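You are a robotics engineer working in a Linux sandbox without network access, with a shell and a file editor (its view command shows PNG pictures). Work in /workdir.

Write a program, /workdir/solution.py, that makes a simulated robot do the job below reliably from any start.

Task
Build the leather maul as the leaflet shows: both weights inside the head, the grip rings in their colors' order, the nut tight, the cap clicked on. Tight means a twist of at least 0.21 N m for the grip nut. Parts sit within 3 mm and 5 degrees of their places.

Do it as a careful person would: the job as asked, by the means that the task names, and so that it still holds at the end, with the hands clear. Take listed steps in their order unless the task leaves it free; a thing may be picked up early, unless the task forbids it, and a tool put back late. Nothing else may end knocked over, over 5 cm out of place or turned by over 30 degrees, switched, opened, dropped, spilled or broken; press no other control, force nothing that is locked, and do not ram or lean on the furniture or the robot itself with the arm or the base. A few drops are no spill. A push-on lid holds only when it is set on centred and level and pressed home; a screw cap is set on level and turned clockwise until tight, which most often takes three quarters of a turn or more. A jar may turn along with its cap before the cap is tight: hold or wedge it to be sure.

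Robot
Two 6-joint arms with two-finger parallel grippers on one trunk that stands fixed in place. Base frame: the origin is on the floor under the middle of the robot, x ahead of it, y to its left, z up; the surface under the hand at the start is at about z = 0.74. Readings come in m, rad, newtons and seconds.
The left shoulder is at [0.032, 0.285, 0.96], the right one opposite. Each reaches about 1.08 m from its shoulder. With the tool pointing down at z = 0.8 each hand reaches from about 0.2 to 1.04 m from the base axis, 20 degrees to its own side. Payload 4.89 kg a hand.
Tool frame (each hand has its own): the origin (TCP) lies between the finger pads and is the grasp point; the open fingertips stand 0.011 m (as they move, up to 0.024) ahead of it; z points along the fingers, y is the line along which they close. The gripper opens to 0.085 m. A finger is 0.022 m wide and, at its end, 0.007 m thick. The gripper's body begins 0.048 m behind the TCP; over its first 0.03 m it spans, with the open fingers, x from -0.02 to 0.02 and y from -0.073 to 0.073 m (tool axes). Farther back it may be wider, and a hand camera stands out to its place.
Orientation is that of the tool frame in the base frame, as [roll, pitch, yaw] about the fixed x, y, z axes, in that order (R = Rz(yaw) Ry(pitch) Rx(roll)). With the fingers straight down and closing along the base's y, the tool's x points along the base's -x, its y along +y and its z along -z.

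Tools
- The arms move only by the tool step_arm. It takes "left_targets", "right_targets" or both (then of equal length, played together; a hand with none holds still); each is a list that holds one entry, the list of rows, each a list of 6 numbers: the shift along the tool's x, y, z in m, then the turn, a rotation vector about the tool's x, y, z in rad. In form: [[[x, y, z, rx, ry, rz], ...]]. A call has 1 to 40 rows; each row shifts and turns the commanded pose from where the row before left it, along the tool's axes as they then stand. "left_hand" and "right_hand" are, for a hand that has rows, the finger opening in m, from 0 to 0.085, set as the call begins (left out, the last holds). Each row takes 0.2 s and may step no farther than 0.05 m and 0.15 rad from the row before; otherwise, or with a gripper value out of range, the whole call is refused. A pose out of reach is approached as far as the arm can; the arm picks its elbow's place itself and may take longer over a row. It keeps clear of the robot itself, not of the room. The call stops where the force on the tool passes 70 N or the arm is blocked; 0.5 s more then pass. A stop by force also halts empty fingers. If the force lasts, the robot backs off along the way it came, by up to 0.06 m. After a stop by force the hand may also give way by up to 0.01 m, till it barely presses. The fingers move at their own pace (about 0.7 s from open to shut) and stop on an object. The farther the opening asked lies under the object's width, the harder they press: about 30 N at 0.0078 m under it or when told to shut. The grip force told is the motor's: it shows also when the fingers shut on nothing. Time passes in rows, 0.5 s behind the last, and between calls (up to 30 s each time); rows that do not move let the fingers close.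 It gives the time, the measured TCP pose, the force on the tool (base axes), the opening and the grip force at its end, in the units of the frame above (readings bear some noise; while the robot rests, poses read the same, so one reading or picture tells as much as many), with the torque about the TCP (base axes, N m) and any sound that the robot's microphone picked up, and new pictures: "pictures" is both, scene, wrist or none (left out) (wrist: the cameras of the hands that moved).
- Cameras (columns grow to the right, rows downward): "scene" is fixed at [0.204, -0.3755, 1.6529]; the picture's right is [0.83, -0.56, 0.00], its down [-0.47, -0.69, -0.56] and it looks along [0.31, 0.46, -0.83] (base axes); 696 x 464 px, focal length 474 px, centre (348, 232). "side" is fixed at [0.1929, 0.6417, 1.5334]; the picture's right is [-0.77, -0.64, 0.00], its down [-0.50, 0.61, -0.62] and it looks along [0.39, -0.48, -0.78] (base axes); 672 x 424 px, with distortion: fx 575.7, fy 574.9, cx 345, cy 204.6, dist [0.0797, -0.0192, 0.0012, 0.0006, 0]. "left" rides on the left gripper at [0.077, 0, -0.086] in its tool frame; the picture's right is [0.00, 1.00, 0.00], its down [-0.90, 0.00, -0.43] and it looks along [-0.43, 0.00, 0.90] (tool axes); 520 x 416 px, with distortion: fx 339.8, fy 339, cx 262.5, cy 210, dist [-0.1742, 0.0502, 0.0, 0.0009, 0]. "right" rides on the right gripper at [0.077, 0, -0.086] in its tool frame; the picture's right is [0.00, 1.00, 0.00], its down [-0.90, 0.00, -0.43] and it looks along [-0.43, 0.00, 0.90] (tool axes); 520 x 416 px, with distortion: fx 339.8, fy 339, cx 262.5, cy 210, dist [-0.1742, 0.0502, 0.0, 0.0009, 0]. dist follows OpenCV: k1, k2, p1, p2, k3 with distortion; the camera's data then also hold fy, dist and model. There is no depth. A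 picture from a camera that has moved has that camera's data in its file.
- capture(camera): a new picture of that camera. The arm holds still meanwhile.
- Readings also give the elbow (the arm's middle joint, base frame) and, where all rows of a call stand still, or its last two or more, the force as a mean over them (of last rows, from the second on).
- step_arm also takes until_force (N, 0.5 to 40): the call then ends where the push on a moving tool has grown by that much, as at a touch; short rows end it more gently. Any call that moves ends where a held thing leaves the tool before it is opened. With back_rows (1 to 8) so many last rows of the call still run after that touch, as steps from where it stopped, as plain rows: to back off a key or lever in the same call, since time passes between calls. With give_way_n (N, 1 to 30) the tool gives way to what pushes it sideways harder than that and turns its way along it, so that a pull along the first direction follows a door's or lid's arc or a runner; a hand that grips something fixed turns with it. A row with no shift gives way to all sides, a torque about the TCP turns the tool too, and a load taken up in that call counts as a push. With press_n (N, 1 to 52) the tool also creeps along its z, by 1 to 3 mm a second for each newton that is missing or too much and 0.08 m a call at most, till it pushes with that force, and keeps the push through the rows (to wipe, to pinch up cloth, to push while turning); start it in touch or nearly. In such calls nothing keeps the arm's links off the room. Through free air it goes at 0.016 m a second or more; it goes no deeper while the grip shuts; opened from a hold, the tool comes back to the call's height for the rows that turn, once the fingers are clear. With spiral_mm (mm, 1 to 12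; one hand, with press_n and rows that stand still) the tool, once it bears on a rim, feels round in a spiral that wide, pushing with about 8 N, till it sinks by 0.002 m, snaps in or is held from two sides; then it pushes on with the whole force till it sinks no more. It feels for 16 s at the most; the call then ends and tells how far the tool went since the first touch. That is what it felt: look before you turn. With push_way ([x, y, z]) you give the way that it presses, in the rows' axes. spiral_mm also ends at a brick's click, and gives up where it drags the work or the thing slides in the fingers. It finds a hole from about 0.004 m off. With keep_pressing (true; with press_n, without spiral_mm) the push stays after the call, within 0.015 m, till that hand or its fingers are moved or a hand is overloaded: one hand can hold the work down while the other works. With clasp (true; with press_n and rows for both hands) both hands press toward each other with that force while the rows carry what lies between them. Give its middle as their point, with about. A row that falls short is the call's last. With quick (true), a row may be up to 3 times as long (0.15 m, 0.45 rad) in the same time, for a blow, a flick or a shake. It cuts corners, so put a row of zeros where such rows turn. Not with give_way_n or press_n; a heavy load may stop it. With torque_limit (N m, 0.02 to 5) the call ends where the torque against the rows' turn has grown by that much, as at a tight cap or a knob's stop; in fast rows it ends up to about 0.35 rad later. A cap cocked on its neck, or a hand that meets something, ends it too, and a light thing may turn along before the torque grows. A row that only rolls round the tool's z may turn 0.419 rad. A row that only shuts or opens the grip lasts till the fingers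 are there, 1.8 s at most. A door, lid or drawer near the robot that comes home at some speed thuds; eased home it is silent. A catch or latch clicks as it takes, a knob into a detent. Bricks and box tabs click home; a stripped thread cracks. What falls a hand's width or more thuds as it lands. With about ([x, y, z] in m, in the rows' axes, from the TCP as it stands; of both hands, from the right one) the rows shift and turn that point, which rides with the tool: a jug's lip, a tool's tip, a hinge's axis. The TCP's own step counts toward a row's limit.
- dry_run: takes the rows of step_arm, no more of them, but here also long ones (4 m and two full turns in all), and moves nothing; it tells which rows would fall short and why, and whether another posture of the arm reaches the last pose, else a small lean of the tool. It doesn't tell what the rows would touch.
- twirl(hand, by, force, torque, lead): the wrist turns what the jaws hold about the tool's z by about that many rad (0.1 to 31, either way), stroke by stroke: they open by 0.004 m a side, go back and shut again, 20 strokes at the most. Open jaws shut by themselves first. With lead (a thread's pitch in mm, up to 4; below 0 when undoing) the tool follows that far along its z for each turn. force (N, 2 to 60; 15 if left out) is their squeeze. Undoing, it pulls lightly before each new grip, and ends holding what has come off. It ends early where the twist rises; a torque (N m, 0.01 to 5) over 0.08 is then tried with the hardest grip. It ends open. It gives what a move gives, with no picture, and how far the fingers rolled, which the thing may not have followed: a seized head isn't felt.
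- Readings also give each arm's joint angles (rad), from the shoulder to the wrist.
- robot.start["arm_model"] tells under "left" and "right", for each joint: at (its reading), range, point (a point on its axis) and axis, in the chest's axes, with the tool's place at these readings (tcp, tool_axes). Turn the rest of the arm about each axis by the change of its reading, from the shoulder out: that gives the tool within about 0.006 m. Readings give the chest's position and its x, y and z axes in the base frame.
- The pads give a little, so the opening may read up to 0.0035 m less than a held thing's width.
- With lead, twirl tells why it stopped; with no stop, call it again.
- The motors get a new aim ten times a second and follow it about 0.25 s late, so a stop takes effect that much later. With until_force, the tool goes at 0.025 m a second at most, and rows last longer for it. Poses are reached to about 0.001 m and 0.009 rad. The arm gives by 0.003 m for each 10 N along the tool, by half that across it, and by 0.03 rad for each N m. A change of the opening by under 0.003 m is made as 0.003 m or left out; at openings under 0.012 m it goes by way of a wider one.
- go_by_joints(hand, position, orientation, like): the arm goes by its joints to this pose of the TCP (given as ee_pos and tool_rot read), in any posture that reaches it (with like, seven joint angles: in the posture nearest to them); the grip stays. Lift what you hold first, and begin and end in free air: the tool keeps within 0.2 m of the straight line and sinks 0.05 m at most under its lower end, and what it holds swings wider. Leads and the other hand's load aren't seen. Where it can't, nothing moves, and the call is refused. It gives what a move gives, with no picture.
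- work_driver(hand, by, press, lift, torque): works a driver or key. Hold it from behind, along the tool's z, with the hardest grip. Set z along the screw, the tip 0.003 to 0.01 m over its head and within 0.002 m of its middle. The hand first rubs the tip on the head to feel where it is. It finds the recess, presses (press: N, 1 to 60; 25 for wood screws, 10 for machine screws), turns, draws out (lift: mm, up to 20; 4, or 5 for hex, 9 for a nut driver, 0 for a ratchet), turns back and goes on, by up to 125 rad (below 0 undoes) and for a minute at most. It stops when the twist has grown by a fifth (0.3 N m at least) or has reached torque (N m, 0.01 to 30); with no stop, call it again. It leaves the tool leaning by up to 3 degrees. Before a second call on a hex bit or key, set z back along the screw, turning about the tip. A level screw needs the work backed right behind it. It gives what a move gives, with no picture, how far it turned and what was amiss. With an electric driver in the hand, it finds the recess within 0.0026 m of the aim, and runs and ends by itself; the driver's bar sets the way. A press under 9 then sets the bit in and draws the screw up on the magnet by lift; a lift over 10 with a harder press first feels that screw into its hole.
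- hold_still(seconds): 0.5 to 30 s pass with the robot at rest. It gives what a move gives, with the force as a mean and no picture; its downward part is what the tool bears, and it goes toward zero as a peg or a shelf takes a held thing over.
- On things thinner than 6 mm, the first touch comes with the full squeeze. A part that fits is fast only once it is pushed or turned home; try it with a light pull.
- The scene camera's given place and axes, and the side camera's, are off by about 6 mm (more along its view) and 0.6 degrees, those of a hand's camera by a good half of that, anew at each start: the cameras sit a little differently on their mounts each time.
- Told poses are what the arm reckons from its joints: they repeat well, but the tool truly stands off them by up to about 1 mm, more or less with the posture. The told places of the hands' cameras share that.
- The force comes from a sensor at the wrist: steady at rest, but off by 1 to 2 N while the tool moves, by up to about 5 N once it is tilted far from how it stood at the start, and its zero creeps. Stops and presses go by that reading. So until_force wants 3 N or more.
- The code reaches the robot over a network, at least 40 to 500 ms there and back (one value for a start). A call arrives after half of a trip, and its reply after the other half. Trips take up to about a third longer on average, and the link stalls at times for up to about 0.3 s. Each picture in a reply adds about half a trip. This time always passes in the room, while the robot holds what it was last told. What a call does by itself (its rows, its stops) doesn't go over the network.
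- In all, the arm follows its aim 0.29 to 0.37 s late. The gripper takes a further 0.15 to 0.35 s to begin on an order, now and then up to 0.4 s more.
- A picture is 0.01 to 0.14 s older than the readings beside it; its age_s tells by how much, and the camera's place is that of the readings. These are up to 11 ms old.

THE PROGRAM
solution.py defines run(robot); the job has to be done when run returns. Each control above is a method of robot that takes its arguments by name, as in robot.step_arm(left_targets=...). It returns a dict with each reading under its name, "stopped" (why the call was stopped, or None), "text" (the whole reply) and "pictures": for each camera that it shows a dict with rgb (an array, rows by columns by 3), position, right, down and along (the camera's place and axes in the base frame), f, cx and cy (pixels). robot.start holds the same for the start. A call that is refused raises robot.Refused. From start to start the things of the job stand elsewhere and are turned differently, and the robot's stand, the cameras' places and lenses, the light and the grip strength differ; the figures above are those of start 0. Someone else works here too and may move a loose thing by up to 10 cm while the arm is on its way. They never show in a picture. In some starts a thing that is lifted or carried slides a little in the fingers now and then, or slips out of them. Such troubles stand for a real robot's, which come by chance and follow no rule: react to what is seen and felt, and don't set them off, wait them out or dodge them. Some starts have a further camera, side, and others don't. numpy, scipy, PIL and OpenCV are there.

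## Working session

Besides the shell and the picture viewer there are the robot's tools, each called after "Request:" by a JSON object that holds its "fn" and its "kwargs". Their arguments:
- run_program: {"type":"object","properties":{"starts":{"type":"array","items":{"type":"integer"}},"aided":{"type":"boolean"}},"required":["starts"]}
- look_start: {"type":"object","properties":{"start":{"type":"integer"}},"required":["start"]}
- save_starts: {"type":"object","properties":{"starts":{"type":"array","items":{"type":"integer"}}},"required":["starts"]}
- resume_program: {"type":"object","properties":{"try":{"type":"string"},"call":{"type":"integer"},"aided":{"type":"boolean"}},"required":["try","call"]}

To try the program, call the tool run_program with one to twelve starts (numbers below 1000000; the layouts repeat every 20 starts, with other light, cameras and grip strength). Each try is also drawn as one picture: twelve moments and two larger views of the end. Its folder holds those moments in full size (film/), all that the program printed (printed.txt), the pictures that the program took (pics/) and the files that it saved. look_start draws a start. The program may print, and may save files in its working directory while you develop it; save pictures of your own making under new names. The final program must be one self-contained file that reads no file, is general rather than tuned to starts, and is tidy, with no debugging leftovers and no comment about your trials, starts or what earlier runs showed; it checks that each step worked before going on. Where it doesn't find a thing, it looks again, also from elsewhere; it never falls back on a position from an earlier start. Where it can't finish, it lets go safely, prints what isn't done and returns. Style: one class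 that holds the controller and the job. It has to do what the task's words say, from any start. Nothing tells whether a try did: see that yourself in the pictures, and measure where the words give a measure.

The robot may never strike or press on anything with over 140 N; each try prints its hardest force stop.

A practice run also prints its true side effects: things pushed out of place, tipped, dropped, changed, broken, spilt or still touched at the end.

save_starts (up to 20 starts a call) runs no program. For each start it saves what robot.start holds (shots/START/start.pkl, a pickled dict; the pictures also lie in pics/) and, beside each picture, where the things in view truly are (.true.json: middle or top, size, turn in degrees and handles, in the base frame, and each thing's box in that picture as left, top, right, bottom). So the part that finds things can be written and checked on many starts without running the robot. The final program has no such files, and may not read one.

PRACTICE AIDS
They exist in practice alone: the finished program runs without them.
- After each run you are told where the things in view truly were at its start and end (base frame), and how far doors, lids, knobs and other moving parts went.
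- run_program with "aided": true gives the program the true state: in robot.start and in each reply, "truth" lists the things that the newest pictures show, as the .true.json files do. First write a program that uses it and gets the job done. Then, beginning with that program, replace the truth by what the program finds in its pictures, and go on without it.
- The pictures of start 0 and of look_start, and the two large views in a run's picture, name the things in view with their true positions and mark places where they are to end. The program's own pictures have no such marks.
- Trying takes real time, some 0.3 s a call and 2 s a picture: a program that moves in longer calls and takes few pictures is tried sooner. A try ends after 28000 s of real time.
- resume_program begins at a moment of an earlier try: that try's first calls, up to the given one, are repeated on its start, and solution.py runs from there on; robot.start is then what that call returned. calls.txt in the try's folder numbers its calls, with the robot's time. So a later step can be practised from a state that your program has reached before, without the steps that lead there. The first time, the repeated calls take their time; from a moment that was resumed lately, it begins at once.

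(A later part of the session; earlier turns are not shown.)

```bash
cd /workdir && cat dev/p3_find.py dev/p4_look.py
```

```text
    # --------------------------------------------------------- finding things

    def find_board(self, views):
        """Lays the board's outline round the largest patch of its colour."""
        step, corner = 0.002, np.array([0.2, -0.8])
        cells = np.moveaxis(np.mgrid[0:500, 0:800], 0, -1) * step + corner
        points = np.dstack([cells, np.full(cells.shape[:2], self.board.top)])
        votes = np.zeros(cells.shape[:2], np.float32)
        for view in views:
            votes += self.sample((2.0 * view.board - view.free).astype(np.float32), self.project(view, points))
        labels, count = ndimage.label(ndimage.binary_opening(votes > 0, iterations=3))
        sizes = np.bincount(labels.ravel(), minlength=2)[1:]
        if sizes.max() * step ** 2 < 0.03:
            raise Trouble("the board is not to be seen")
        patch = cells[labels == np.argmax(sizes) + 1]
        angle = np.radians((cv2.minAreaRect(patch.astype(np.float32))[2] + 45) % 90 - 45)
        axes = np.array([[np.cos(angle), -np.sin(angle)], [np.sin(angle), np.cos(angle)]])
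        low, high = np.percentile(patch @ axes, [0.5, 99.5], axis=0)
        self.board.centre, self.board.axes, self.board.half = axes @ (low + high) / 2, axes, (high - low) / 1.98

    def settled(self, kind, place, axis):
        """A part with its middle over a place, resting on the board or the table."""
        height = self.ground(place)
        if kind == "core" and abs(axis[2]) < 0.5:
            level = np.r_[axis[:2] / np.linalg.norm(axis[:2]), 0.0]
            fall = height + RADIUS[kind] - self.ground(place + HEIGHT[kind] * level) - 0.003
            axis = Rotation.from_rotvec(np.cross(UP, level) * fall / HEIGHT[kind]).apply(level)
        elif 0.3 < axis[2] < 0.99:
            height = self.board.top - BOARD_THICKNESS
        half = self.middle(self.part(kind, np.zeros(3), axis))
        height = height + abs(half[2]) + RADIUS[kind] * np.hypot(*axis[:2])
        return self.part(kind, np.r_[place[:2], height] - half, axis)

    def odd_axes(self, kind, place):
        """The ways that a part may lie at a place other than upright: on its side, or leaning on the board."""
        count = 36 if kind == "core" else 24
        angles = np.arange(count if kind in ONE_WAY_UP else count // 2) * 2 * np.pi / count
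        axes = [np.array([np.cos(angle), np.sin(angle), 0.0]) for angle in angles]
        if kind == "core":
            return axes
        if kind in ONE_WAY_UP:
            axes.append(-UP)
        local = (place[:2] - self.board.centre) @ self.board.axes
        for i in np.flatnonzero(np.abs(np.abs(local) - self.board.half) < 0.07):
            outward = np.r_[self.board.axes[:, i] * np.sign(local[i]), 0.0]
            axes += [np.cos(tilt) * UP + np.sin(tilt) * outward for tilt in np.radians([20, 32, 44, 58])]
        return axes

    def peaks(self, view, kind, odd):
        """Where in a view the outline of a kind fits best, upright or not: (score, pixel, axis) each."""
        key = (SECTIONS[kind], odd)
        if key in view.peaks:
            return view.peaks[key]
        eye, found, rim = self.camera(view)[0], [], 2 * TILE
        edges = np.pad(np.moveaxis(view.edges, 2, 0), ((0, 0), (rim, rim + TILE), (rim, rim + TILE)))
        windows = sliding_window_view(edges, (TILE, TILE), axis=(1, 2))
        corners = np.mgrid[0:view.free.shape[1]:TILE, 0:view.free.shape[0]:TILE].reshape(2, -1).T
        for corner, place in zip(corners, self.unproject(view, corners + TILE / 2, self.board.top + 0.01)):
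            plain = np.hypot(*windows[:, corner[1] + rim, corner[0] + rim]).max() < 0.6
            if plain or self.board_margin(place) < -0.3 or self.behind(place) > 0.06:
                continue
            for axis in self.odd_axes(kind, place) if odd else [UP]:
                part = self.settled(kind, place, axis)
                middle = self.middle(part)
                part.base += (middle[2] - eye[2]) / (place[2] - eye[2]) * (place - eye) + eye - middle
                points, tangents, weights = self.contour(eye, part, 3.0)
                near = (points - part.base) @ part.axis < (0.061 if odd or kind != "core" else 0.02)
                outline = self.traced(view, points[near], tangents[near], weights[near])
                u, v = np.clip(np.round(outline.pixels - TILE / 2 - corner).astype(int), -rim, rim - 1).T
                scores = np.tensordot(outline.pattern.T.astype(np.float32),
                                      windows[:, corner[1] + rim + v, corner[0] + rim + u])
                for _ in range(1 if odd else 2):
                    _, score, _, pixel = cv2.minMaxLoc(scores)
                    found.append((score, corner + pixel, axis))
                    cv2.circle(scores, pixel, 15, 0.0, -1)
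        view.peaks[key] = sorted((peak for peak in found if peak[0] > 0.3), key=lambda peak: -peak[0])[:60]
        return view.peaks[key]

    def guesses(self, view, kind, odd, known=()):
        """The likeliest parts of a kind in one view, away from known ones, as (rating, part)."""
        found = []
        for score, pixel, axis in self.peaks(view, kind, odd):
            part = self.settled(kind, self.unproject(view, pixel, self.board.top + 0.01)[0], axis)
            for _ in range(2):
                part = self.settled(kind, self.unproject(view, pixel, self.middle(part)[2])[0], axis)
            if self.behind(part.base) < 0.03 and not any(self.overlap(part, other) for other in known):
                found.append((score * (0.4 + 0.6 * self.colour_fit(view, part)), part))
        found.sort(key=lambda guess: -guess[0])
        return [guess for guess in found[:6] if guess[0] > 0.28]

    def overlap(self, one, other):
        """Whether two parts would have to be in the same place."""
        apart = np.linalg.norm((self.middle(one) - self.middle(other))[:2])
        return apart < 0.55 * (RADIUS[one.kind] + RADIUS[other.kind])

    def polish(self, views, part, others=(), span=0.005):
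        """A loose part laid onto the edges in views, within what its way of resting allows."""
        shares = [self.outline(view, [part], others).share for view in views]
        if max(shares) < 0.3:
            return part
        best = views[int(np.argmax(np.round(shares, 1) + 1e-3 * np.arange(len(views))))]
        views = [view for view, share in zip(views, shares) if share > 0.3]
        freedoms = [np.r_[0.003 * way, 0, 0, 0] for way in (AHEAD, LEFT)]
        if part.kind == "core" and part.axis[2] < 0.5:
            turned = [self.moved([part], np.r_[0, 0, 0, angle * UP], self.middle(part))[0]
                      for angle in np.radians(np.arange(-8, 8.1, 0.5))]
            part = max(turned, key=lambda core: self.rating(views, core, others) or 0.0)
            span += FOOT_HEIGHT
        if abs(part.axis[2]) < 0.99:
            hinge = np.cross(UP, part.axis) / np.hypot(*part.axis[:2])
            leaning = part.axis[2] > 0.3
            freedoms += [np.r_[0, 0, 0, 0.1 * UP], np.r_[0, 0, 0, (0.1 if leaning else 0.01) * hinge],
                         np.r_[(0.001 if leaning else 0.0003) * UP, 0, 0, 0]]
        parts = self.slide(best, [part], self.grid(AHEAD, LEFT, span, 0.001), others)
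        return self.refine(views, parts, freedoms, others)[0]

    def take_stock(self, views, wanted):
        """Finds wanted kinds in views, upright ones first; gives back the kinds that it did not find."""
        wanted = list(wanted)
        for odd, enough in ((False, 0.58), (True, LIKELY)):
            known, rated = self.bodies(), []
            for kind in sorted(set(wanted)):
                guesses = [guess for view in views for way in {False, odd}
                           for guess in self.guesses(view, kind, way, known)]
                tried = []
                for _, part in sorted(guesses, key=lambda guess: -guess[0]):
                    if len(tried) < 10 and not any(np.linalg.norm(part.base - other.base) < 0.006
                                                   and part.axis @ other.axis > 0.99 for other in tried):
                        tried.append(part)
                        part = self.polish(views, part, known)
                        rated.append((self.rating(views, part, known) or 0.0, part))
            for rating, part in sorted(rated, key=lambda pair: -pair[0]):
                doubtful = not odd and abs(self.board_margin(part.base)) < 0.008
                if (rating > enough and not doubtful and part.kind in wanted
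                        and not any(self.overlap(part, other) for other in self.bodies())):
                    part.rating = rating
                    wanted.remove(part.kind)
                    self.enter(part)
        return wanted

    def enter(self, part):
        if part.kind == "core":
            self.core = part
        else:
            self.parts.append(part)

    def bodies(self, but=None):
        """All parts whose places are known, but one."""
        return [part for part in (*self.parts, *self.maul()) if part is not but]

    def maul(self, more=0):
        """The core and the parts on it, with so many more of the next ones."""
        if self.core is None:
            return []
        return [self.core, *(self.seated(index) for index in range(self.built + more))]

    def seat(self, index):
        """How high over the core's underside the part with this index in the order belongs."""
        if ORDER[index] == "cap":
            return HEIGHT["core"] - CAP_DEPTH
        if ORDER[index] == "nut":
            return self.nut_height
        below = [kind for kind in ORDER[:index] if kind != "weight" or index < 2]
        return FOOT_HEIGHT + sum(HEIGHT[kind] for kind in below)

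    def seated(self, index):
        return self.part(ORDER[index], self.on_rod(self.seat(index)))

    def in_tool(self, part, place, axes):
        """A part as it lies in a tool's frame."""
        return self.part(part.kind, (part.base - place) @ axes, part.axis @ axes)

    def in_base(self, held, place, axes):
        """Where a held part is when the tool has this place and these axes."""
        return self.part(held.kind, place + axes @ held.base, axes @ held.axis)

    def fit_held(self, view, held):
        """How a held part lies between the pads by a view, and how well it fits there."""
        x, y, z = view.tool[1].T
        freedoms = [np.r_[0.002 * x, 0, 0, 0], np.r_[0.0005 * y, 0, 0, 0], np.r_[0.002 * z, 0, 0, 0],
                    np.r_[0, 0, 0, 0.02 * y]]
        part, fits = self.in_base(held, *view.tool), []
        for turn, span, doubt in ((0.0, 0.0, 0.0), (0.0, 0.009, 0.04), (-0.2, 0.006, 0.2), (0.2, 0.006, 0.2)):
            guess = self.moved([part], np.r_[0, 0, 0, turn * y], self.middle(part))
            if span:
                guess = self.slide(view, guess, self.grid(x, z, span, 0.0006))
            guess = self.refine([view], guess, freedoms, spans=(4, 3, 2, 2, 1.5))
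            fits.append((self.score(view, guess) - doubt, guess[0]))
        score, part = max(fits, key=lambda fit: fit[0])
        return self.in_tool(part, *view.tool), score

    def fit_maul(self, view, others=(), more=0):
        """Lays the maul onto a view's edges, where it stood or round about; tells whether it is there."""
        others = [*self.parts, *others]
        for span, step, enough in ((0.004, 0.001, 0.35), (0.12, 0.0025, 0.45)):
            parts = self.slide(view, self.maul(more), self.grid(AHEAD, LEFT, span, step), others)
            parts = self.refine([view], parts, [np.r_[0.002 * way, 0, 0, 0] for way in (AHEAD, LEFT)], others)
            if self.score(view, parts, others) > enough:
                self.core.base = parts[0].base
                return True
        return False

    def score(self, view, parts, others=()):
        """How well a view's edges agree with parts where they are; 0 if too little of them is in sight."""
        outline = self.outline(view, parts, others)
        return self.agreement(view, outline, outline.pixels) if outline.share > 0.15 else 0.0

    def height_on_rod(self, view, kind, low, high):
        """The height on the rod, between two, at which a view shows a part's top best, and how well."""
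        outline = self.outline(view, [self.part(kind, self.on_rod(low))], [self.core])
        top = outline.points[:, 2] > self.on_rod(low + 0.6 * HEIGHT[kind])[2]
        outline.pattern *= top[:, None] * outline.weights.sum() / (outline.weights[top].sum() + 1e-9)
        rises = np.arange(0.0, high - low, 0.0004)
        scores = self.agreement(view, outline, self.project(view, outline.points + rises[:, None, None] * UP))
        return low + rises[np.argmax(scores)], scores.max()

    def on_rod(self, height):
        return self.core.base + height * self.core.axis

    # ----------------------------------------------------------- calibration

    def note_sighting(self, view, part, seen):
        """Notes where a view shows the top of a part that stands on the board."""
        if seen.axis[2] > 0.999 and seen.kind != "core" and self.board_margin(seen.base) > 0.008:
            pixel = self.project(view, seen.base + HEIGHT[seen.kind] * UP)
            self.sightings.append(SimpleNamespace(view=view, part=part, pixel=pixel))

    def first_sightings(self, views):
        """Notes the plainly upright parts in each view, and which of them are the same."""
        same = []
        for view in views:
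            rated = []
            for kind in sorted(set(ORDER)):
                for _, part in self.guesses(view, kind, False)[:3]:
                    part = self.polish([view], part)
                    if self.outline(view, [part]).share > 0.9:
                        rated.append((self.rating([view], part), part))
            taken = []
            for rating, part in sorted(rated, key=lambda pair: -pair[0]):
                if rating > 0.55 and not any(self.overlap(part, other) for other in taken):
                    taken.append(part)
                    same.append(next((other for other in same if other.kind == part.kind
                                      and self.overlap(part, other)), part))
                    self.note_sighting(view, same[-1], part)

    def calibrate(self, hand):
        """Finds how a hand's camera sits on its mount: all its sightings of a part have to meet."""
        groups = {}
        for sighting in self.sightings:
            if sighting.view.hand == hand:
                groups.setdefault(id(sighting.view), []).append(sighting)
        sightings = [sighting for group in groups.values() for sighting in group]
        same = np.array([[one.part is other.part for other in sightings] for one in sightings], float)
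        heights = [np.array([self.board.top + HEIGHT[one.part.kind] for one in group]) for group in groups.values()]
        noise = np.array([0.0001 + 0.0006 * (one.view.place[2] - self.board.top) for one in sightings])

        def misses(values):
            self.mount[hand] = (0.004 * values[:3], Rotation.from_rotvec(0.007 * values[3:]).as_matrix())
            if not sightings:
                return values
            places = np.vstack([self.unproject(group[0].view, [one.pixel for one in group], z)[:, :2]
                                for group, z in zip(groups.values(), heights)])
            means = (same / noise ** 2) @ places / (same @ noise ** -2)[:, None]
            return np.r_[((places - means) / noise[:, None]).ravel(), values]

        start = least_squares(misses, np.zeros(6), loss="soft_l1", diff_step=None).x
        misses(least_squares(misses, start, loss="cauchy", f_scale=2.0).x)

    # --------------------------------------------------------- looking round

    def look(self, hand):
        """A new view from a hand's camera."""
        self.command(hand, np.zeros((1, 6)), pictures="wrist")
        return self.view_of(hand)

    def on_board(self, ahead, left):
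        """The point of the board's plane that lies so far from its middle."""
        return np.r_[self.board.centre + self.board.axes @ [ahead, left], self.board.top]

    def hands_for(self, place):
        """Both hands, the one on a place's side of the board first."""
        return HANDS if place[1] > self.board.centre[1] else HANDS[::-1]

    def look_round(self, outlooks):
        """Views from over places, each given with the hand's yaw in degrees."""
        views = []
        for place, yaw in outlooks:
            hand = self.hands_for(place)[0]
            self.park(self.other(hand))
            for share in (1.0, 0.9, 0.8):
                pose = np.r_[share * place[:2], self.board.top + 0.3, np.radians([yaw, 15])]
                found = self.route(hand, pose, MAX_OPENING, self.obstacles())
                if found and not self.move(hand, found[0], MAX_OPENING):
                    views.append(self.look(hand))
                    break
        return views

    def board_outlooks(self):
        length = self.board.half[1]
        return [(self.on_board(ahead, side * share * length), side * yaw) for side in (1, -1)
                for ahead, share, yaw in ((0.0, 0.25, -80), (-0.02, 0.6, 0), (0.0, 0.75, 80))]

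    def table_outlooks(self):
        depth, length = self.board.half
        return [(self.on_board(ahead, side * left), side * yaw) for side in (-1, 1)
                for ahead, left, yaw in ((0.0, length + 0.15, -80), (-depth - 0.08, length, -40),
                                         (-depth - 0.1, 0.1, 0))]

    def survey(self):
        """Finds the board, how the hands' cameras sit, and the parts."""
        try:
            self.find_board([self.view_of(hand) for hand in HANDS])
        except Trouble:
            self.board_tint.clear()
            self.board.centre, self.board.axes, self.board.half = np.array([0.7, 0.0]), np.eye(2), np.array([0.2, 0.5])
            self.find_board(self.look_round(self.board_outlooks()))
        views = self.look_round(self.board_outlooks())
        self.first_sightings(views)
        self.map_out(views)
        self.feel_board()
        self.map_out(views)

    def map_out(self, views):
        """Works out the cameras' mounts, the board's outline and the parts' places anew from views."""
        for hand in HANDS:
            self.calibrate(hand)
        self.find_board(views)
        self.core, self.parts = None, []
        self.take_stock(views, self.missing())
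        for sighting in self.sightings:
            sighting.part = next((part for part in self.parts if part.kind == sighting.part.kind
                                  and self.overlap(part, sighting.part)), sighting.part)

    def feel_board(self):
        """Measures the board's height with a light touch of the fingertips."""
        for spot in self.free_spots(0.02)[:4]:
            hand = self.hands_for(spot)[0]
            self.park(self.other(hand))
            pose = np.r_[spot + 0.06 * UP, 0.0, 0.0]
            found = self.route(hand, pose, 0.02, self.obstacles())
            if found and not self.move(hand, found[0], 0.02):
                touched = self.move(hand, [self.shifted(pose, -0.07 * UP)], step=0.003, until_force=4)
                top = self.pose(hand)[2] - self.reach(self.opening(hand))
                self.move(hand, [pose])
                if touched and top < self.board.top + 0.005:
                    self.board.top = top
                    return

    def free_spots(self, radius, away_from=None):
        """Places on the board for a thing of a radius, the roomiest and handiest first."""
        depth, length = self.board.half - radius - 0.015
        spots = np.array([self.on_board(ahead, left) for ahead in np.arange(-depth, depth - 0.03, 0.01)
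                          for left in np.arange(-length, length, 0.01)])
        room = np.full(len(spots), 0.08)
        for body in self.bodies():
            points = self.part_points(body)
            tall = 0.08 if points[:, 2].max() > self.board.top + 0.1 else 0.0
            room = np.minimum(room, cdist(spots[:, :2], points[:, :2]).min(axis=1) - radius - tall)
        merit = room - 0.1 * np.linalg.norm(spots - self.on_board(-0.05, 0.0), axis=1)
        chosen = [] if away_from is None else [away_from]
        for index in np.argsort(-merit):
            if room[index] > 0.015 and all(np.linalg.norm(spots[index] - spot) > 0.05 for spot in chosen):
                chosen.append(spots[index])
        return chosen[away_from is not None:]

    def missing(self):
        """The kinds that are still needed and whose places aren't known."""
        wanted = Counter(ORDER[self.built:]) - Counter(part.kind for part in self.parts)
        return [*wanted.elements(), *(["core"] if self.core is None else [])]

    def forget(self, part):
        self.parts = [other for other in self.parts if other is not part]
        if part is self.core:
            self.core = None

    def review(self, view, target=None):
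        """Sets right the loose parts that a view shows and forgets those that are gone; tells if target is there."""
        there = True
        for part in [*self.parts, *([self.core] if target is self.core is not None else [])]:
            others, eye = self.bodies(part), self.camera(view)[0]
            steep = np.linalg.norm((eye - part.base)[:2]) < 1.2 * (eye - part.base)[2]
            if part is not target and not (steep and self.outline(view, [part], others).share > 0.9):
                continue
            seen = self.polish([view], part, others)
            rating = self.rating([view], seen, others)
            if rating is None:
                continue
            if rating > (0.45 if part is not target else 0.3):
                self.note_sighting(view, part, seen)
                part.base, part.axis = seen.base, seen.axis
            elif rating < 0.2 or part is target:
                self.forget(part)
                self.lost_near, there = part.base, there and part is not target
        return there

    def search(self):
        """Looks for what is missing: near where it was last, over the board, then over the table round it."""
        rounds, near, views = [self.board_outlooks(), self.table_outlooks()], self.lost_near, []
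        if near is not None:
            rounds.insert(0, [(near, -50), (near, 50)])
        for outlooks in rounds:
            for view in self.look_round(outlooks):
                self.review(view)
                views.append(view)
            lacking = self.take_stock(views, self.missing())
            if near is not None and ORDER[self.built] in lacking:
                self.look_on_rod(near)
            near = self.lost_near = None
            if not self.missing():
                return

    def look_on_rod(self, lost_near):
        """Sees whether the next part, if it was lost over the rod, has slid down to its seat."""
        if self.core is None or np.linalg.norm((lost_near - self.core.base)[:2]) > 0.04:
            return
        view, kind, seat = self.find_maul(), ORDER[self.built], self.seat(self.built)
        height, score = self.height_on_rod(view, kind, seat - HEIGHT[kind] - 0.004, HEIGHT["core"])
        if score > 0.5 and abs(height - seat) < 0.005:
            if kind == "cap":
                self.enter(self.part(kind, self.on_rod(height)))
            else:
                self.built += 1

    def find_maul(self):
        """Makes sure of where the maul stands, looking from round its last place; gives the view that shows it."""
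        inward = LEFT * np.sign(self.board.centre[1] - self.core.base[1])
        for aside in (0.1 * inward, -0.1 * inward, -0.12 * AHEAD):
            for view in self.look_round([(self.core.base + aside, 0)]):
                if self.fit_maul(view):
                    return view
        if not self.built:
            self.lost_near, self.core = self.core.base, None
        raise Trouble("the maul no longer stands where it stood")
```

```bash
cd /workdir && cat dev/p5_plan.py
```

```text
    # -------------------------------------------------------------- planning

    @staticmethod
    def width(kind):
        """How wide a kind is where the fingers take it."""
        return 2 * (ROD_RADIUS if kind == "core" else RADIUS[kind])

    def facing(self, part, axes):
        """A part with its top toward a hand, if it has no way up of its own."""
        if part.kind in ONE_WAY_UP or part.axis @ axes[:, 2] < 0:
            return part
        return self.part(part.kind, part.base + HEIGHT[part.kind] * part.axis, -part.axis)

    def grasp(self, part, yaw, lean):
        """The pose that takes a part by its side, the pads just clear of its underside and of the ground."""
        if abs(part.axis[2]) < 0.99:
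            yaw += (np.arctan2(part.axis[1], part.axis[0]) - yaw + np.pi / 2) % np.pi - np.pi / 2
        pose = np.r_[0.0, 0.0, 0.0, yaw, lean]
        axes, width = self.axes(pose), self.width(part.kind)
        part = self.facing(part, axes)
        height = np.abs(part.axis @ axes) @ [0.011, 0.0, 0.008] + GRIP_HEIGHT.get(part.kind, 0.002)
        pose[:3] = part.base + height * part.axis - (self.reach(width) - 0.008) * axes[:, 2]
        return self.shifted(pose, max(0.0, 0.0015 - self.pad_height(pose, width + PLAY)) * UP)

    def as_held(self, part, place, axes):
        """How a part lies in a tool that has shut on it."""
        held = self.in_tool(self.facing(part, axes), place, axes)
        held.base[1] = held.axis[1] = 0.0
        held.axis /= np.linalg.norm(held.axis)
        return held

    def grasps(self, hand, part, leans):
        """The poses with room to take a part, the handiest first."""
        obstacles, opening, found = self.obstacles(part), self.width(part.kind) + PLAY, []
        yaws = YAWS
        if abs(part.axis[2]) < 0.99:
            yaws = np.arctan2(part.axis[1], part.axis[0]) + np.pi * np.arange(-2, 3)
        own = self.part_points(part)
        for rank, lean in enumerate(np.radians(leans)):
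            for yaw in yaws[np.abs(yaws) < 3.8]:
                pose = self.grasp(part, yaw, lean)
                around = np.vstack([obstacles, own[np.linalg.norm(own[:, :3] - pose[:3], axis=1) > 0.06]])
                room = self.gap(hand, pose, opening, around)
                if room >= MIN_GAP:
                    turning = abs(yaw - 0.5 * self.pose(hand)[3])
                    found.append((0.45 * rank + 0.1 * turning - 60 * min(room, 0.016), pose))
        return [pose for _, pose in sorted(found, key=lambda option: option[0])]

    def plan_pick(self, part, leans, placing):
        """A hand, and its way to a grasp after which placing finds a way on; None if there is none."""
        between = part.base if self.core is None else (2 * part.base + self.core.base) / 3
        for hand in self.hands_for(between):
            self.park(self.other(hand))
            obstacles, hopeless = self.obstacles(part), Counter()
            for pose in self.grasps(hand, part, leans):
                held = self.as_held(part, pose[:3], self.axes(pose))
                slant = round(self.upright_lean(held), 1)
                if hopeless[slant] < 2:
                    found = self.route(hand, pose, self.width(part.kind) + PLAY, obstacles)
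                    if found and placing(hand, held, obstacles, (pose, found[1])):
                        return hand, found[0]
                    hopeless[slant] += bool(found)
        return None

    @staticmethod
    def upright_lean(held):
        """The hand's lean at which a held part stands upright."""
        return np.arctan2(held.axis[0], -held.axis[2])

    def holding(self, held, base, yaw):
        """The pose that holds a part upright with its base at a place."""
        pose = np.r_[0.0, 0.0, 0.0, yaw, self.upright_lean(held)]
        return self.shifted(pose, base - self.axes(pose) @ held.base)

    def look_pose(self, hand, held, yaw):
        """The pose over the rod's tip, just so far aside that the camera sees the maul past the held part."""
        pose = self.holding(held, np.zeros(3), 0.0)
        x, _, z = pose[:3] + self.axes(pose) @ self.eye[hand]
        slope = min((-RADIUS[held.kind] - x) / (z - height) for height in (0.0, HEIGHT[held.kind]))
        aside = max(0.0, 0.012 - x - slope * (z + 0.03), 0.025 - x - slope * (z + 0.03 + HEIGHT["core"]))
        return self.holding(held, self.on_rod(HEIGHT["core"] + 0.03) + aside * np.r_[np.cos(yaw), np.sin(yaw), 0], yaw)

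    def plan_thread(self, hand, held, obstacles, start):
        """The way to the look pose and the height at which to let a part go on the rod; None if there is none."""
        seat, opening, options = self.seat(self.built), self.width(held.kind) + PLAY, []
        for yaw in YAWS:
            for height in np.arange(seat, min(seat + MAX_SLIDE + 0.001, max(0.18, seat + 0.001)), 0.008):
                room = self.gap(hand, self.holding(held, self.on_rod(height), yaw), opening, obstacles)
                if room > 0.0025:
                    turning = abs(yaw - 0.7 * start[0][3])
                    options.append((round(height - seat, 2) * 100 + turning, yaw, height))
                    break
        for _, yaw, height in sorted(options):
            look = self.look_pose(hand, held, yaw)
            found = self.route(hand, look, opening, obstacles, self.part_points(held), start)
            down = [self.holding(held, self.on_rod(z), yaw) for z in (HEIGHT["core"] + 0.03, height)]
            if found and self.way_gap(hand, down, opening, obstacles, start=(look, found[1]))[0] > 0.002:
                return found[0], height
        return None

    def plan_set_down(self, hand, held, obstacles, start):
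        """The way to a pose that sets a held part on a free spot, upright or else on its side; or None."""
        lean, opening = self.upright_lean(held), self.width(held.kind) + PLAY
        if abs(lean) > np.radians(110) and held.kind != "core":
            lean -= np.sign(lean) * np.pi / 2
        load = self.part_points(held)
        away_from = self.in_base(held, start[0][:3], self.axes(start[0])).base
        for spot in self.free_spots(RADIUS[held.kind], away_from)[:6]:
            for yaw in sorted(YAWS[::2], key=lambda angle: abs(angle - 0.7 * start[0][3])):
                pose = np.r_[0.0, 0.0, 0.0, yaw, lean]
                axes = self.axes(pose)
                pose[:3] = spot - np.r_[(axes @ self.middle(held))[:2], np.min(load[:, :3] @ axes[2])]
                if self.pad_height(pose, opening) > 0 and self.gap(hand, pose, opening, obstacles, load=load) > MIN_GAP:
                    found = self.route(hand, pose, opening, obstacles, load, start)
                    if found:
                        return found[0]
        return None

    def nut_grasp(self):
        """The pose that takes the nut on the rod, the fingertips well clear of the pommel disc."""
        return self.grasp(self.part("nut", self.on_rod(self.nut_height + 0.0025)), 0.0, 0.0)

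    def plan_hold(self):
        """The hand that turns the nut and the other one's way to the maul's foot; None if there is none."""
        obstacles, foot, pose = self.obstacles(), self.part("collar", self.core.base), self.nut_grasp()
        for hand in HANDS:
            self.park(hand)
        for turner in self.hands_for(self.core.base):
            holder = self.other(turner)
            joints = self.way_gap(turner, [self.at_height(pose, self.safe_height()), pose], 0.04, obstacles)[1]
            if joints is None:
                continue
            sweep = np.vstack([self.arm_balls(turner, pose, joints), np.r_[pose[:3] + 0.1 * UP, 0.11]])
            for yaw in sorted(YAWS, key=lambda angle: abs(angle - SIDE[holder] * np.radians(110))):
                hold = self.grasp(foot, yaw, np.radians(58))
                hold[:3] += (self.reach(self.width("collar")) - self.reach(2 * RADIUS["core"])) * self.axes(hold)[:, 2]
                back = self.shifted(hold, 0.07 * np.r_[np.cos(yaw), np.sin(yaw), 0.3])
                found = self.route(holder, back, HOLD_OPENING, obstacles)
                if found and self.way_gap(holder, [hold], HOLD_OPENING, np.vstack([obstacles, sweep]),
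                                          start=(back, found[1]))[0] > 0.004:
                    return turner, [*found[0], hold]
        return None
```

```bash
cd /workdir && cat dev/p6_job.py
```

```text
    # -------------------------------------------------------------- handling

    def here(self, hand):
        return self.pose(hand), self.joints(hand)

    def go(self, hand, way, opening=None):
        """Moves through free air, all the way and with what the hand holds."""
        stopped = self.move(hand, way, opening)
        self.check_hold(hand)
        if stopped:
            raise Trouble(f"the {hand} hand was stopped on its way")

    def check_hold(self, hand):
        """Makes sure that a hand still has its part."""
        held = self.held.get(hand)
        if held is None:
            return
        if self.opening(hand) < self.width(held.kind) - 0.005 or "left the tool" in self.state["text"]:
            del self.held[hand]
            self.lost_near = self.pose(hand)[:3]
            self.set_opening(hand, self.width(held.kind) + PLAY)
            raise Trouble(f"the {held.kind} slipped out of the fingers")

    def pick(self, part, hand, way):
        """Takes a loose part, looking at it from just above and again between the fingers."""
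        pose, width = way[-1], self.width(part.kind)
        opening = width + (0.035 if part.kind == "core" else PLAY)
        self.go(hand, [*way[:-1], self.shifted(pose, 0.06 * UP)], opening)
        for clearance in (0.03, 0.0):
            view = self.look(hand)
            if not self.review(view, part):
                raise Trouble(f"the {part.kind} is no longer where it was")
            self.calibrate(hand)
            seen = self.polish([view], part, self.bodies(part), span=0.002)
            pose = self.grasp(seen, *pose[3:])
            if self.feel(hand, [self.shifted(pose, clearance * UP), pose], force=8):
                self.lost_near = part.base
                raise Trouble(f"the fingers met something beside the {part.kind}")
        self.set_opening(hand, 0.0)
        self.forget(part)
        if abs(self.opening(hand) - width + 0.0007) > 0.0035:
            self.set_opening(hand, max(opening, self.opening(hand) + 0.006))
            self.lost_near = part.base
            raise Trouble(f"the fingers did not shut on the {part.kind}")
        self.held[hand] = self.as_held(seen, *self.tool(hand))

    def release(self, hand):
        """Opens the fingers just clear of the held part; gives back the part where it then is."""
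        part = self.in_base(self.held.pop(hand), *self.tool(hand))
        self.set_opening(hand, self.width(part.kind) + PLAY)
        return part

    def set_down(self, hand):
        """Puts a held part on a free spot of the board, or else straight down."""
        way = self.plan_set_down(hand, self.held[hand], self.obstacles(), self.here(hand))
        if way:
            self.go(hand, [*way[:-1], self.shifted(way[-1], 0.015 * UP)])
        self.feel(hand, [self.at_height(self.pose(hand), way[-1][2] - 0.004 if way else TABLE_HEIGHT)])
        self.check_hold(hand)
        part = self.release(hand)
        axis = UP if part.axis[2] > 0.7 else np.r_[part.axis[:2], 0.0] / np.hypot(*part.axis[:2])
        self.enter(self.settled(part.kind, self.middle(part), axis))
        self.rise(hand)

    def relocate(self, parts):
        """Moves the first of some parts that can be taken to a free spot, and stands it up there."""
        for part in parts:
            leans = (0, 15, 30, -15, 45) if part.axis[2] > 0.99 else (20, 0, 35, -20, -35, 45, -45, 55)
            plan = self.plan_pick(part, leans, self.plan_set_down)
            if plan:
                self.pick(part, *plan)
                self.set_down(plan[0])
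                return
        self.forget(parts[0])
        self.lost_near = parts[0].base
        raise Trouble(f"no hand can take the {parts[0].kind}")

    def let_go(self):
        """Puts down what the hands hold and takes them up."""
        for hand in HANDS:
            for _ in range(2):
                with suppress(Trouble):
                    if hand in self.held:
                        self.set_down(hand)
                    self.rise(hand)
            self.held.pop(hand, None)

    # --------------------------------------------------------------- the job

    def aim(self, hand):
        """Takes the held part over the rod's tip and measures both; gives the yaw and the height to let go at."""
        for _ in range(3):
            plan = self.plan_thread(hand, self.held[hand], self.obstacles(), self.here(hand))
            if plan is None:
                break
            self.go(hand, plan[0])
            view, stood = self.look(hand), self.core.base
            self.check_hold(hand)
            held, score = self.fit_held(view, self.held[hand])
            if score < 0.3:
                raise Trouble(f"the {held.kind} lies askew in the fingers")
            self.held[hand] = held
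            if not self.fit_maul(view, [self.in_base(held, *view.tool)]):
                self.set_down(hand)
                self.find_maul()
                raise Trouble("the maul was not to be seen under the hand")
            if np.linalg.norm(self.core.base - stood) < 0.008:
                return plan[0][-1], plan[1]
        raise Trouble(f"the {ORDER[self.built]} could not be brought to the rod")

    def lower(self, hand, yaw, height, aside=0.0):
        """Lowers the held part along the rod toward a height; gives the height at which it met something, or None."""
        held, off = self.held[hand], aside * np.r_[np.cos(yaw), np.sin(yaw), 0.0]
        heights = [HEIGHT["core"] + 0.005, height - (0.004 if height < self.seat(self.built) + 0.001 else 0.0)]
        poses = [self.holding(held, self.on_rod(z) + off, yaw) for z in heights]
        met = self.feel(hand, [pose for pose in poses if pose[2] < self.pose(hand)[2]])
        self.check_hold(hand)
        return self.in_base(held, *self.tool(hand)).base[2] - self.core.base[2] if met else None

    def rod_in_sight(self, hand):
        """Whether the maul is still under the hand that has lowered a part onto it."""
        view = self.look(hand)
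        others = [self.in_base(self.held[hand], *view.tool)]
        parts = self.slide(view, self.maul(), self.grid(AHEAD, LEFT, 0.003, 0.0005), others)
        return self.score(view, parts, others) > 0.25

    def thread(self, hand):
        """Puts the held part on the rod, as far down as the hand can take it; gives the look pose."""
        kind = self.held[hand].kind
        for tries, aside in enumerate((0.0, 0.0, 0.001, -0.001, 0.0)):
            look, height = self.aim(hand)
            self.go(hand, [self.holding(self.held[hand], self.on_rod(HEIGHT["core"] + z), look[3])
                           for z in (0.03, 0.012)])
            met = self.lower(hand, look[3], height, aside)
            if met is None:
                if self.rod_in_sight(hand):
                    return look
            elif met < max(height + 0.004, HEIGHT["core"] - (0.015 if tries else 0.1)):
                return look
        raise Trouble(f"the {kind} does not go on the rod")

    def seat_part(self, hand, look):
        """Lets the threaded part go and sees that it reaches its seat; takes it further down if it hangs."""
        kind, seat = ORDER[self.built], self.seat(self.built)
        for _ in range(3):
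            self.release(hand)
            self.rise(hand)
            self.go(hand, [look])
            view = self.look(hand)
            self.fit_maul(view, more=1)
            height, score = self.height_on_rod(view, kind, seat - 0.004, HEIGHT["core"] + 0.002)
            if score < 0.3:
                self.lost_near = self.core.base
                raise Trouble(f"the {kind} is not to be seen on the rod")
            if height < seat + 0.007 or score < 0.5:
                return
            part = self.part(kind, self.on_rod(height))
            pose = self.grasp(part, *look[3:])
            self.go(hand, [self.at_height(pose, max(look[2], pose[2] + 0.03))])
            self.feel(hand, [pose], force=8)
            self.set_opening(hand, 0.0)
            self.held[hand] = self.as_held(part, *self.tool(hand))
            self.lower(hand, look[3], max(seat, height - 0.03))
        raise Trouble(f"the {kind} hangs on the rod above its seat")

    def click_on(self, hand):
        """Presses the held cap home on the rod's tip, till it snaps or holds against a light pull."""
        heard = self.state["text"]
        for force in (16, 24, 32):
            self.command(hand, np.zeros((6, 6)), press_n=force)
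            if re.search("snap|click", heard + self.state["text"]):
                return
        if not self.feel(hand, [self.shifted(self.pose(hand), 0.006 * UP)]):
            raise Trouble("the cap does not click on")
        self.command(hand, np.zeros((6, 6)), press_n=16)

    def add_next(self):
        """One go at the next part: puts it on, or else moves it or a neighbour to where a hand can take it."""
        kind = ORDER[self.built]
        parts = sorted((part for part in self.parts if part.kind == kind), key=lambda part: -part.axis[2])
        leans = (53,) if kind in HEAVY else (0,) if kind == "cap" else (0, 15, -15, 53, 30)
        for part in parts:
            plan = part.axis[2] > 0.99 and self.plan_pick(part, leans, self.plan_thread)
            if plan:
                self.pick(part, *plan)
                look = self.thread(plan[0])
                if kind == "cap":
                    self.click_on(plan[0])
                self.seat_part(plan[0], look)
                self.built += 1
                return
        beside = [part for part in self.parts if np.linalg.norm(part.base - parts[0].base) < 0.09]
        self.relocate(parts + sorted(beside, key=lambda part: np.linalg.norm(part.base - parts[0].base))[1:])

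    def tighten(self):
        """Screws the nut down and tight while the other hand holds the maul by its foot."""
        self.find_maul()
        plan = self.plan_hold()
        if plan is None:
            raise Trouble("the hands can't both get at the maul")
        turner, way = plan
        holder = self.other(turner)
        self.go(holder, way[:-1], HOLD_OPENING)
        try:
            if self.feel(holder, way[-1:], force=6):
                raise Trouble("the hand that is to hold the maul met something")
            self.set_opening(holder, 0.0)
            if abs(self.opening(holder) - 2 * RADIUS["core"]) > 0.004:
                raise Trouble("the fingers did not shut on the maul's foot")
            self.screw(turner)
        finally:
            self.set_opening(turner, self.width("nut") + PLAY)
            self.park(turner)
            self.set_opening(holder, HOLD_OPENING)
            self.move(holder, way[-2:-1])

    def measure_nut(self, hand):
        """Takes a hand up over the nut and sees how high on the rod that stands."""
        self.set_opening(hand, self.width("nut") + PLAY)
        self.rise(hand)
        self.go(hand, [self.at_height(self.nut_grasp(), self.safe_height())])
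        view = self.look(hand)
        found = self.fit_maul(view, more=-1)
        height, score = self.height_on_rod(view, "nut", THREAD_END - 0.004, HEIGHT["core"])
        if not found or score < 0.4:
            raise Trouble("the nut is not to be seen under the hand")
        self.nut_height = height

    def twirl(self, hand):
        """Gives the nut two turns at most; tells the twist that it resisted with, or 0 if it ran free."""
        try:
            self.call(self.robot.twirl, hand=hand, by=4 * np.pi, force=15, torque=NUT_TORQUE, lead=THREAD_LEAD_MM)
        except Trouble:
            return 0.0
        if "rose to the torque" in self.state["text"]:
            return NUT_TORQUE
        slipped = re.search(r"at about ([\d.]+) N m", self.state["text"])
        return float(slipped.group(1)) if slipped else 0.0

    def screw(self, hand):
        """Turns the nut till it is seen down on the pommel disc and has resisted with enough twist."""
        self.measure_nut(hand)
        for _ in range(8):
            pose = self.nut_grasp()
            if self.feel(hand, [pose], force=6):
                raise Trouble("the fingers met something beside the nut")
            twist = self.twirl(hand)
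            self.measure_nut(hand)
            if twist >= LEAST_TWIST and self.nut_height < THREAD_END + 0.0025:
                self.tight = True
                return
        raise Trouble("the nut does not come tight")

    def needed(self):
        """What the next step needs and whose place isn't known, or None."""
        if self.core is None:
            return "core"
        return None if any(part.kind == ORDER[self.built] for part in self.parts) else ORDER[self.built]

    def take_step(self):
        """Looks for whatever is lost, then has one go at what comes next."""
        if self.lost_near is not None or self.needed():
            self.search()
        if self.needed():
            raise Trouble(f"the {self.needed()} is not to be found")
        if self.core.axis[2] < 0.99:
            self.relocate([self.core])
        elif ORDER[self.built] == "cap" and not self.tight:
            self.tighten()
        else:
            self.add_next()

    def assemble(self):
        """Takes step after step, each a few times at most, with free hands after whatever goes wrong."""
        tries, reasons = Counter(), {}
        while self.built < len(ORDER):
            stage = (self.built, self.tight)
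            tries[stage] += 1
            if tries[stage] > ATTEMPTS:
                raise Trouble(reasons.get(stage, f"no hand can take the {ORDER[self.built]} to the rod"))
            try:
                self.take_step()
            except Trouble as trouble:
                reasons[stage] = str(trouble)
                self.let_go()

    def build(self):
        """Does the whole job and takes the hands clear; where it can't, it says what is left."""
        try:
            self.survey()
            self.assemble()
        except Trouble as trouble:
            left = [*ORDER[self.built:], *([] if self.tight else ["tightening the nut"])]
            print(f"Not finished: {trouble}. Still to do: {', '.join(left)}.")
        for hand in HANDS:
            with suppress(Trouble):
                self.park(hand)


def run(robot):
    MaulBuilder(robot).build()
```

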